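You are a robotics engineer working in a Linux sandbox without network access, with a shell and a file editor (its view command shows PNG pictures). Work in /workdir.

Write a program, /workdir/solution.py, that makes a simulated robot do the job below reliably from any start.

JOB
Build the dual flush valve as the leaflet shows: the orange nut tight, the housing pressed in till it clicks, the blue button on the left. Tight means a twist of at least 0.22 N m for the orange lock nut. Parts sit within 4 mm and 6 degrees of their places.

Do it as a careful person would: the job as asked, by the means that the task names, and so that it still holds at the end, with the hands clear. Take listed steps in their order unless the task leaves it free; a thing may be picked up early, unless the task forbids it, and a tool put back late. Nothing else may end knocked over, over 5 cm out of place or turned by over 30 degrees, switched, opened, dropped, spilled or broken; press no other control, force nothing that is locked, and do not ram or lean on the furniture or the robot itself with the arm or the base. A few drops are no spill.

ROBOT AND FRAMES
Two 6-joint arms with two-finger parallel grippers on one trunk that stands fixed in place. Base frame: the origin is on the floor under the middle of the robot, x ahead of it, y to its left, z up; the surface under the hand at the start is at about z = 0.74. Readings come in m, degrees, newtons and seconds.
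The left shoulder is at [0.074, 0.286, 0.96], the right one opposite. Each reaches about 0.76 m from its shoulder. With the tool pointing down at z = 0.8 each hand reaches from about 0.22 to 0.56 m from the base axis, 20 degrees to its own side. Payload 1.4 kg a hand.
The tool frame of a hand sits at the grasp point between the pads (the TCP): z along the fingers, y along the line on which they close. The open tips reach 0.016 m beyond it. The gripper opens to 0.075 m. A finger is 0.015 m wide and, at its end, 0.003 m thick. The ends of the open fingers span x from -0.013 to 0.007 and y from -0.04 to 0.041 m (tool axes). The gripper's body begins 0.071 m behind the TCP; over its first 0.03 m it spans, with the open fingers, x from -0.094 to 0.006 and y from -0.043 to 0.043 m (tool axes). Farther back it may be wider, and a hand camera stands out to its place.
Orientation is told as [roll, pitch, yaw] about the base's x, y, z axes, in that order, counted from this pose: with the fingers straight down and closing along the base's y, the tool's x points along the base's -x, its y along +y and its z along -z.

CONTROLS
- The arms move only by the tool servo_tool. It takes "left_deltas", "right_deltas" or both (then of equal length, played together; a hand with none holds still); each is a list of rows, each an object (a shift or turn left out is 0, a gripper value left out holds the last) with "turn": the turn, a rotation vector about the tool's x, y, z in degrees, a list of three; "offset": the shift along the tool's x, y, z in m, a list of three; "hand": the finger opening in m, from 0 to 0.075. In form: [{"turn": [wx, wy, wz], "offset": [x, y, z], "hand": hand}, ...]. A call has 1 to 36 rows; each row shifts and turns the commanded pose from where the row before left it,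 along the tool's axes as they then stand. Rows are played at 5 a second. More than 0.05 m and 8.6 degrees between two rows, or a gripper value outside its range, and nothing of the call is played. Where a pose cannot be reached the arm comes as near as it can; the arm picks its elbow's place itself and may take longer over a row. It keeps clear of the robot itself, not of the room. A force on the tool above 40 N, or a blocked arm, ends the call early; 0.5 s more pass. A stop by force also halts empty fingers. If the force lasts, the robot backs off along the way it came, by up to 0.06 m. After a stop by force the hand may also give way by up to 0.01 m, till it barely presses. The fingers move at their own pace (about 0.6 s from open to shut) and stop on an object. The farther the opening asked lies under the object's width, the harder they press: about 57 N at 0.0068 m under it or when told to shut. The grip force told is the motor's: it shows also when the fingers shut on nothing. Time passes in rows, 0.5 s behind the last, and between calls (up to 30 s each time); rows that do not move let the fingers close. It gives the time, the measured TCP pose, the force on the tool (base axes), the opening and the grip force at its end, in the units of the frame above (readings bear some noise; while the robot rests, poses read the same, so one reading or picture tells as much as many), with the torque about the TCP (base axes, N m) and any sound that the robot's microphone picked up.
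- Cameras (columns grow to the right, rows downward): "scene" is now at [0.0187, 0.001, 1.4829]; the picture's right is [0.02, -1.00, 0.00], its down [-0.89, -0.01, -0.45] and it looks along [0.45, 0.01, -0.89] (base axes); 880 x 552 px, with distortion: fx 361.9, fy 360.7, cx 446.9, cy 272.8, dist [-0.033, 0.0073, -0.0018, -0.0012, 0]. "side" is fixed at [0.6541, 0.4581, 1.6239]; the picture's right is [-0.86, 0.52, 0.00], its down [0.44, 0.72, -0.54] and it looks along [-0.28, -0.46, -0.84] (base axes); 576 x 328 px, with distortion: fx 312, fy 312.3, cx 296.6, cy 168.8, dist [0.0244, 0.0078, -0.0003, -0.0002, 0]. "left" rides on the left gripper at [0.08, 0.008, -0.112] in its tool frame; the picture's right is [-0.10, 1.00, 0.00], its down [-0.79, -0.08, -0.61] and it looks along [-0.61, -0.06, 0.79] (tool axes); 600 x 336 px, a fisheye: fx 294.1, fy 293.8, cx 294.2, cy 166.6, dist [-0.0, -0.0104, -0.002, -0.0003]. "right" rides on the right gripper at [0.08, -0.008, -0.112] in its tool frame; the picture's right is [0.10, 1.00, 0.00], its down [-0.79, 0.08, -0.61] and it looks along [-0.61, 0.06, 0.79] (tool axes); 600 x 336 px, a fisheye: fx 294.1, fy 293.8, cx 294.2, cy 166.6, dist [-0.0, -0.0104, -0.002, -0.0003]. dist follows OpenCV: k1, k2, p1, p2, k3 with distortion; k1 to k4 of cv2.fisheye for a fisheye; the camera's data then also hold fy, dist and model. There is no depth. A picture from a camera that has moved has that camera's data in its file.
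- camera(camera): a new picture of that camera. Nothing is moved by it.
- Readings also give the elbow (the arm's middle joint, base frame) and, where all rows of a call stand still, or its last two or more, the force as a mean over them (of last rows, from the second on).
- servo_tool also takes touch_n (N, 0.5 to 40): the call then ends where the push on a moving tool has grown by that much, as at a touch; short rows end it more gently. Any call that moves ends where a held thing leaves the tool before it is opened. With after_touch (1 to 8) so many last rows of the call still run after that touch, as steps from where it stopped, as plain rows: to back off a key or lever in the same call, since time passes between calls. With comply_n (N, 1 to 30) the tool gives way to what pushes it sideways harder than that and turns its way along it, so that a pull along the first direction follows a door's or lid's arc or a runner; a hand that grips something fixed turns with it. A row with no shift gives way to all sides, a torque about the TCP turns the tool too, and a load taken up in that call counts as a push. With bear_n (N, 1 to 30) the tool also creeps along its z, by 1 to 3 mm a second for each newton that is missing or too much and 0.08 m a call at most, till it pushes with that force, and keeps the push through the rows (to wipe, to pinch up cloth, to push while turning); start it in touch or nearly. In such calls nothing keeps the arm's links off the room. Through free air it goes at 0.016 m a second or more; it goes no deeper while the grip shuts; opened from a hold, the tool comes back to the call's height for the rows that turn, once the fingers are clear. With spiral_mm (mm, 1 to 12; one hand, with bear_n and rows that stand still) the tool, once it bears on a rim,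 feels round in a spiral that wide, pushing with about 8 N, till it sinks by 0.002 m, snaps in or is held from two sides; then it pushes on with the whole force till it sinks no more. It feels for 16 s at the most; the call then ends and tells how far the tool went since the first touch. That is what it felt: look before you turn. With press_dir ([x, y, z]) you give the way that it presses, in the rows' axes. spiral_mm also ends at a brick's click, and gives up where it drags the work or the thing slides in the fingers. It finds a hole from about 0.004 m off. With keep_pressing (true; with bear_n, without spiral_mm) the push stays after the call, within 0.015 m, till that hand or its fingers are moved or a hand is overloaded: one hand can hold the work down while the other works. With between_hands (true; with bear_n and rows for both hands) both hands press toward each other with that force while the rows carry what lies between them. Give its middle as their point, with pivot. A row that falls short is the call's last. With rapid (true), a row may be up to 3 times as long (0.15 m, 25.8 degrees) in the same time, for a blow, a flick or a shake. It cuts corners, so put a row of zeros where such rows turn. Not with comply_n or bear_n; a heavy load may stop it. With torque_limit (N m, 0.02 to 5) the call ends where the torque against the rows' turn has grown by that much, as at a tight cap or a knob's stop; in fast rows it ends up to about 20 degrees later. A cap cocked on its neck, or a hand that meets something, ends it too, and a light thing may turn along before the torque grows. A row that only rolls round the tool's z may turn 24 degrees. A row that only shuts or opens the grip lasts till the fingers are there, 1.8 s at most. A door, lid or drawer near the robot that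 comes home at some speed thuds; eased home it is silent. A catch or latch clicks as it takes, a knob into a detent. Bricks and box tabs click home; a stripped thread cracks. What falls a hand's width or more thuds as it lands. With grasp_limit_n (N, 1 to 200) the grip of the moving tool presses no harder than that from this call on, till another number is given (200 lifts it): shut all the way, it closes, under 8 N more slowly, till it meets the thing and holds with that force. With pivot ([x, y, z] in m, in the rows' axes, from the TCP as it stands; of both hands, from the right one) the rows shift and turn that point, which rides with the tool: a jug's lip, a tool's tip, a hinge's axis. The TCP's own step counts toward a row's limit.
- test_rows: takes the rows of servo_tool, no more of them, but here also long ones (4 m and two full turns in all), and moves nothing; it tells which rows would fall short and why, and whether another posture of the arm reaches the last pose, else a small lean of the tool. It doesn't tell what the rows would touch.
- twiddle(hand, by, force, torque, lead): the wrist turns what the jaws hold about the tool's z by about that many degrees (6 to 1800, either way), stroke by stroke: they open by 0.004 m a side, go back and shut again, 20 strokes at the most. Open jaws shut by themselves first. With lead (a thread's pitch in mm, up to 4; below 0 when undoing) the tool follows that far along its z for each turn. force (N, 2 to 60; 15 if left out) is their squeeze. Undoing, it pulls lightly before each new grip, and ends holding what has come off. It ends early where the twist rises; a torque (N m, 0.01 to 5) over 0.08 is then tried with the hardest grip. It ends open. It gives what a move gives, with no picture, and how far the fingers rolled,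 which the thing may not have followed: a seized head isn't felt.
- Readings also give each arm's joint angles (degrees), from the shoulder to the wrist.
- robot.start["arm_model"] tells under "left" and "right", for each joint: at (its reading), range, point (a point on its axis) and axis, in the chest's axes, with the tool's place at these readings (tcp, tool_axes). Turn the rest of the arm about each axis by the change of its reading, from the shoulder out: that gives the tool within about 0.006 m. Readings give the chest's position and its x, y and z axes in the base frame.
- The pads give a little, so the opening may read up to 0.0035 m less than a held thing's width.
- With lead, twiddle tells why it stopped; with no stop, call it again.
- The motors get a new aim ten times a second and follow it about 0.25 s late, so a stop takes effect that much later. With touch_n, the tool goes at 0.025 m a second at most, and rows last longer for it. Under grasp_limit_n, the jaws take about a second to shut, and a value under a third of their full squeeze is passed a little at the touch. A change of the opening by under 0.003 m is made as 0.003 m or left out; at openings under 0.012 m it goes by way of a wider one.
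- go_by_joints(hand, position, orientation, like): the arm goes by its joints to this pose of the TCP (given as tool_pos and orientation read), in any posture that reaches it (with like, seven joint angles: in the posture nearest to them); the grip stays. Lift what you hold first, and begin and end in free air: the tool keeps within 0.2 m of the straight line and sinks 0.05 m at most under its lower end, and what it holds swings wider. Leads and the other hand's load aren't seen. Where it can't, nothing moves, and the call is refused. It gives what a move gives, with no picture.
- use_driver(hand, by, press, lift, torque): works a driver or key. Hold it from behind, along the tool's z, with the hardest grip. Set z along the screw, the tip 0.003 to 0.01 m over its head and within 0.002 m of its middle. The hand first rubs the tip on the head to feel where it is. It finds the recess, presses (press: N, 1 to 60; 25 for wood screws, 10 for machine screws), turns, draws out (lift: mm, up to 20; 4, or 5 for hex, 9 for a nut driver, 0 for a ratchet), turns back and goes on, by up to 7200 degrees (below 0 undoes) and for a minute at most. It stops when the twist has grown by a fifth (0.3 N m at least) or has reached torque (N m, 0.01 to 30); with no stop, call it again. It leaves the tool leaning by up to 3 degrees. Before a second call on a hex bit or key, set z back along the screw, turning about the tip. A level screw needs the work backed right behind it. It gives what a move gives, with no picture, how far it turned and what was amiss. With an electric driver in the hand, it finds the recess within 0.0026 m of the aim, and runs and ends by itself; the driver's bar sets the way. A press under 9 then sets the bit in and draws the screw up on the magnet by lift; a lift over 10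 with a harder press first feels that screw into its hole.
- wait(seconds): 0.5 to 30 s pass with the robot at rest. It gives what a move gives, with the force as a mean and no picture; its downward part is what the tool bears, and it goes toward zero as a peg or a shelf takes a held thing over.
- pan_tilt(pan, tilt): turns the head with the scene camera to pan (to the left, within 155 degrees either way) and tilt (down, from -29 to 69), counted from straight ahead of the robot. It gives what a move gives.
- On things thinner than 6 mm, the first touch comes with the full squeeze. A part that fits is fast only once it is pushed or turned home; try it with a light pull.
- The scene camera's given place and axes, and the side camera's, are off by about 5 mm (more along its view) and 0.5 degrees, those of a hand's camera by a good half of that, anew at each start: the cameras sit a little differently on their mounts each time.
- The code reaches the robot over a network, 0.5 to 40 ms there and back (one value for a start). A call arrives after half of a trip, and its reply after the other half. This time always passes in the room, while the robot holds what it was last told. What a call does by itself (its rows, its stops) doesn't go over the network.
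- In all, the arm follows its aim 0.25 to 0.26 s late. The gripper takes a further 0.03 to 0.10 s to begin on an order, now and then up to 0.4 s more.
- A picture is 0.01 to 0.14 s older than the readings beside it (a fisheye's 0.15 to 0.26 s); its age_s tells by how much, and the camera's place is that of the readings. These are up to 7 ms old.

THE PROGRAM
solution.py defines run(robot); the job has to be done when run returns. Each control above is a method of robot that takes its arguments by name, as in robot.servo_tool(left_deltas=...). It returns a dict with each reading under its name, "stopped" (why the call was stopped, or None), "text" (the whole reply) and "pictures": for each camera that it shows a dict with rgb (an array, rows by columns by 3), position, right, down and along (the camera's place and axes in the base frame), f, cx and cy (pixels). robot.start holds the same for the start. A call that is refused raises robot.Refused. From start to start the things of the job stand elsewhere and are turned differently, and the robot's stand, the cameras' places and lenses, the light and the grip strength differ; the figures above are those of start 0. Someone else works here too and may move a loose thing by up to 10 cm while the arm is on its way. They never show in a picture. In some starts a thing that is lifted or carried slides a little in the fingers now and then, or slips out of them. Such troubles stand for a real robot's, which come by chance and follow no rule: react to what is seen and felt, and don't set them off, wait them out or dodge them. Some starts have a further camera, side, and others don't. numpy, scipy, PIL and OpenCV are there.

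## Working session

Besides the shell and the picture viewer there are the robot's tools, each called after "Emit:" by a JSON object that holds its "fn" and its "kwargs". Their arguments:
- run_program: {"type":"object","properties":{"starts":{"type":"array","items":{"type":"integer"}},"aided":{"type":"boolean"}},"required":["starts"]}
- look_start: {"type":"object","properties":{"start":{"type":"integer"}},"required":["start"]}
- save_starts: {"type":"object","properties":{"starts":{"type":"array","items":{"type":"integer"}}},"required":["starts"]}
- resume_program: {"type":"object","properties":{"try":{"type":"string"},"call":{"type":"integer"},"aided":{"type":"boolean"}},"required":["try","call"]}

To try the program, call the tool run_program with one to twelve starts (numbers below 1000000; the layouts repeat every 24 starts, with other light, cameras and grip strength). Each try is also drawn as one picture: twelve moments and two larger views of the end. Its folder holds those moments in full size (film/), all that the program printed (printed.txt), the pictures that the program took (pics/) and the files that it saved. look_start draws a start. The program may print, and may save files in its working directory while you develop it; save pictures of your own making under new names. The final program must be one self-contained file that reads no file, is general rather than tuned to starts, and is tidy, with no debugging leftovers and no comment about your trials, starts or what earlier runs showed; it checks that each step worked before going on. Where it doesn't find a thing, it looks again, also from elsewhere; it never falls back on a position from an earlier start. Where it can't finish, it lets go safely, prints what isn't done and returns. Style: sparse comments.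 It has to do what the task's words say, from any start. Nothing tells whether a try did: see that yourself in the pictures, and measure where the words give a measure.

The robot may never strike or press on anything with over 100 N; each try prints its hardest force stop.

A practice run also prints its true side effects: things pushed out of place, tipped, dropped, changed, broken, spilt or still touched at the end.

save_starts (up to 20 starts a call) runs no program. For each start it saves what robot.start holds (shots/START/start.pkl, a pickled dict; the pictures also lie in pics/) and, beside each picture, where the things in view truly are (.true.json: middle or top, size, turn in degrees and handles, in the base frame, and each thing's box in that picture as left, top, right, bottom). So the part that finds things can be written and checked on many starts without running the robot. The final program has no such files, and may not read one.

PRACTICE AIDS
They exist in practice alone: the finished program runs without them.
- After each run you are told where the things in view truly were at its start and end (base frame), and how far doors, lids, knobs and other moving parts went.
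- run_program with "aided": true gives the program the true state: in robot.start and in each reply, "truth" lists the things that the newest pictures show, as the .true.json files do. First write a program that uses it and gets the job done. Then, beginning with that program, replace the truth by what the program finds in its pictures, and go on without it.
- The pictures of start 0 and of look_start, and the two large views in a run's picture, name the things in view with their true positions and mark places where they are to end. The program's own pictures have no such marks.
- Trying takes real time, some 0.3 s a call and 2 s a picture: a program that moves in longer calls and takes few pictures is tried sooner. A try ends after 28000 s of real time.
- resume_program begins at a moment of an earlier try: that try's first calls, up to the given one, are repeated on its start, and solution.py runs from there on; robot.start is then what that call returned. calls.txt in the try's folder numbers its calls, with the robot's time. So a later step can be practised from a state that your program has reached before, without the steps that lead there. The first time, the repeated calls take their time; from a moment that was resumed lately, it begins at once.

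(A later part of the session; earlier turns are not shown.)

View /workdir/runs/027_start125/film.png

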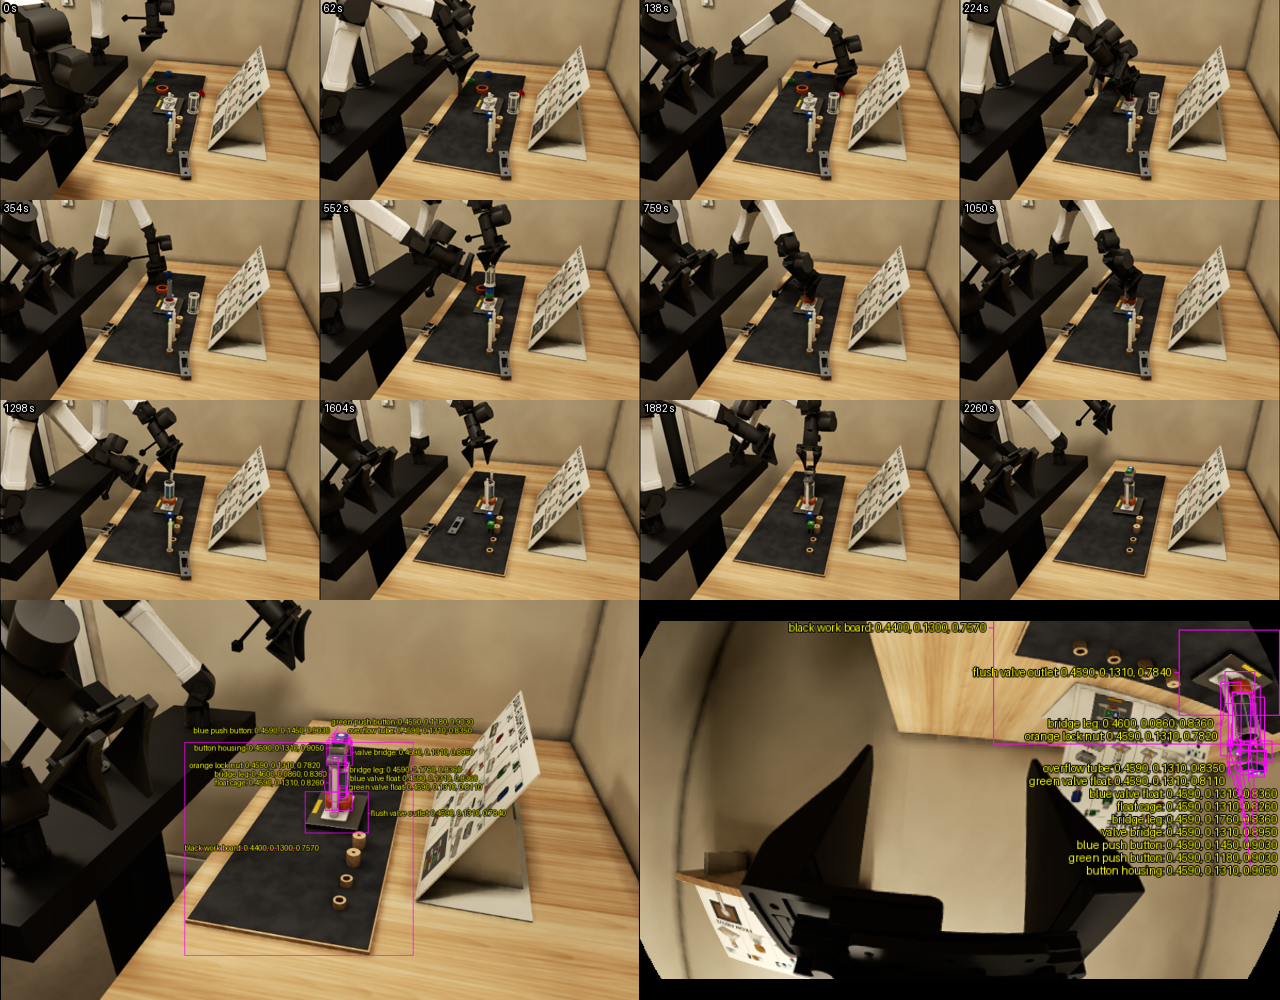

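View /workdir/runs/027_start130/film.png

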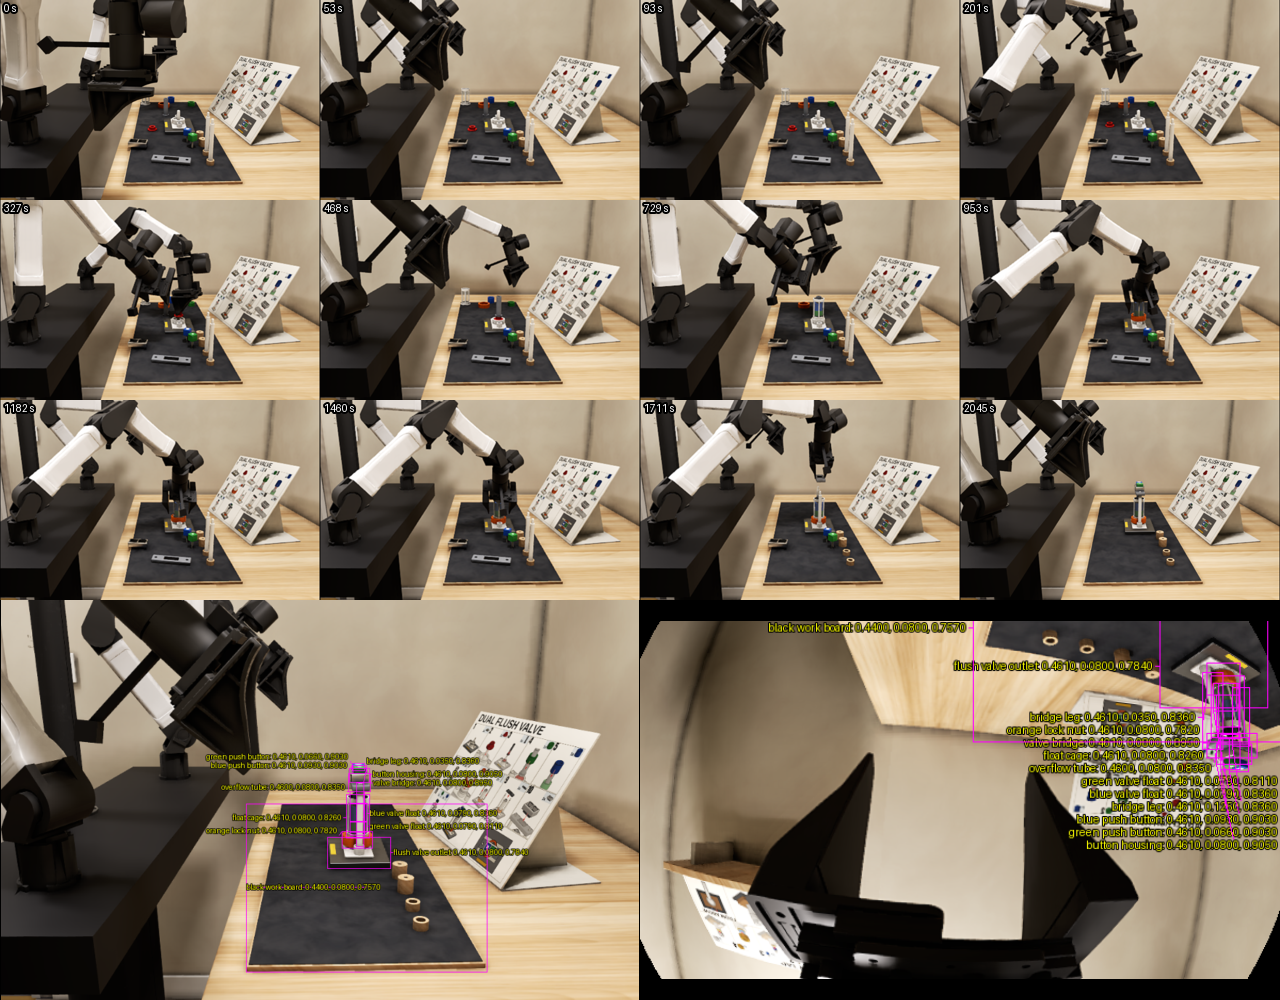

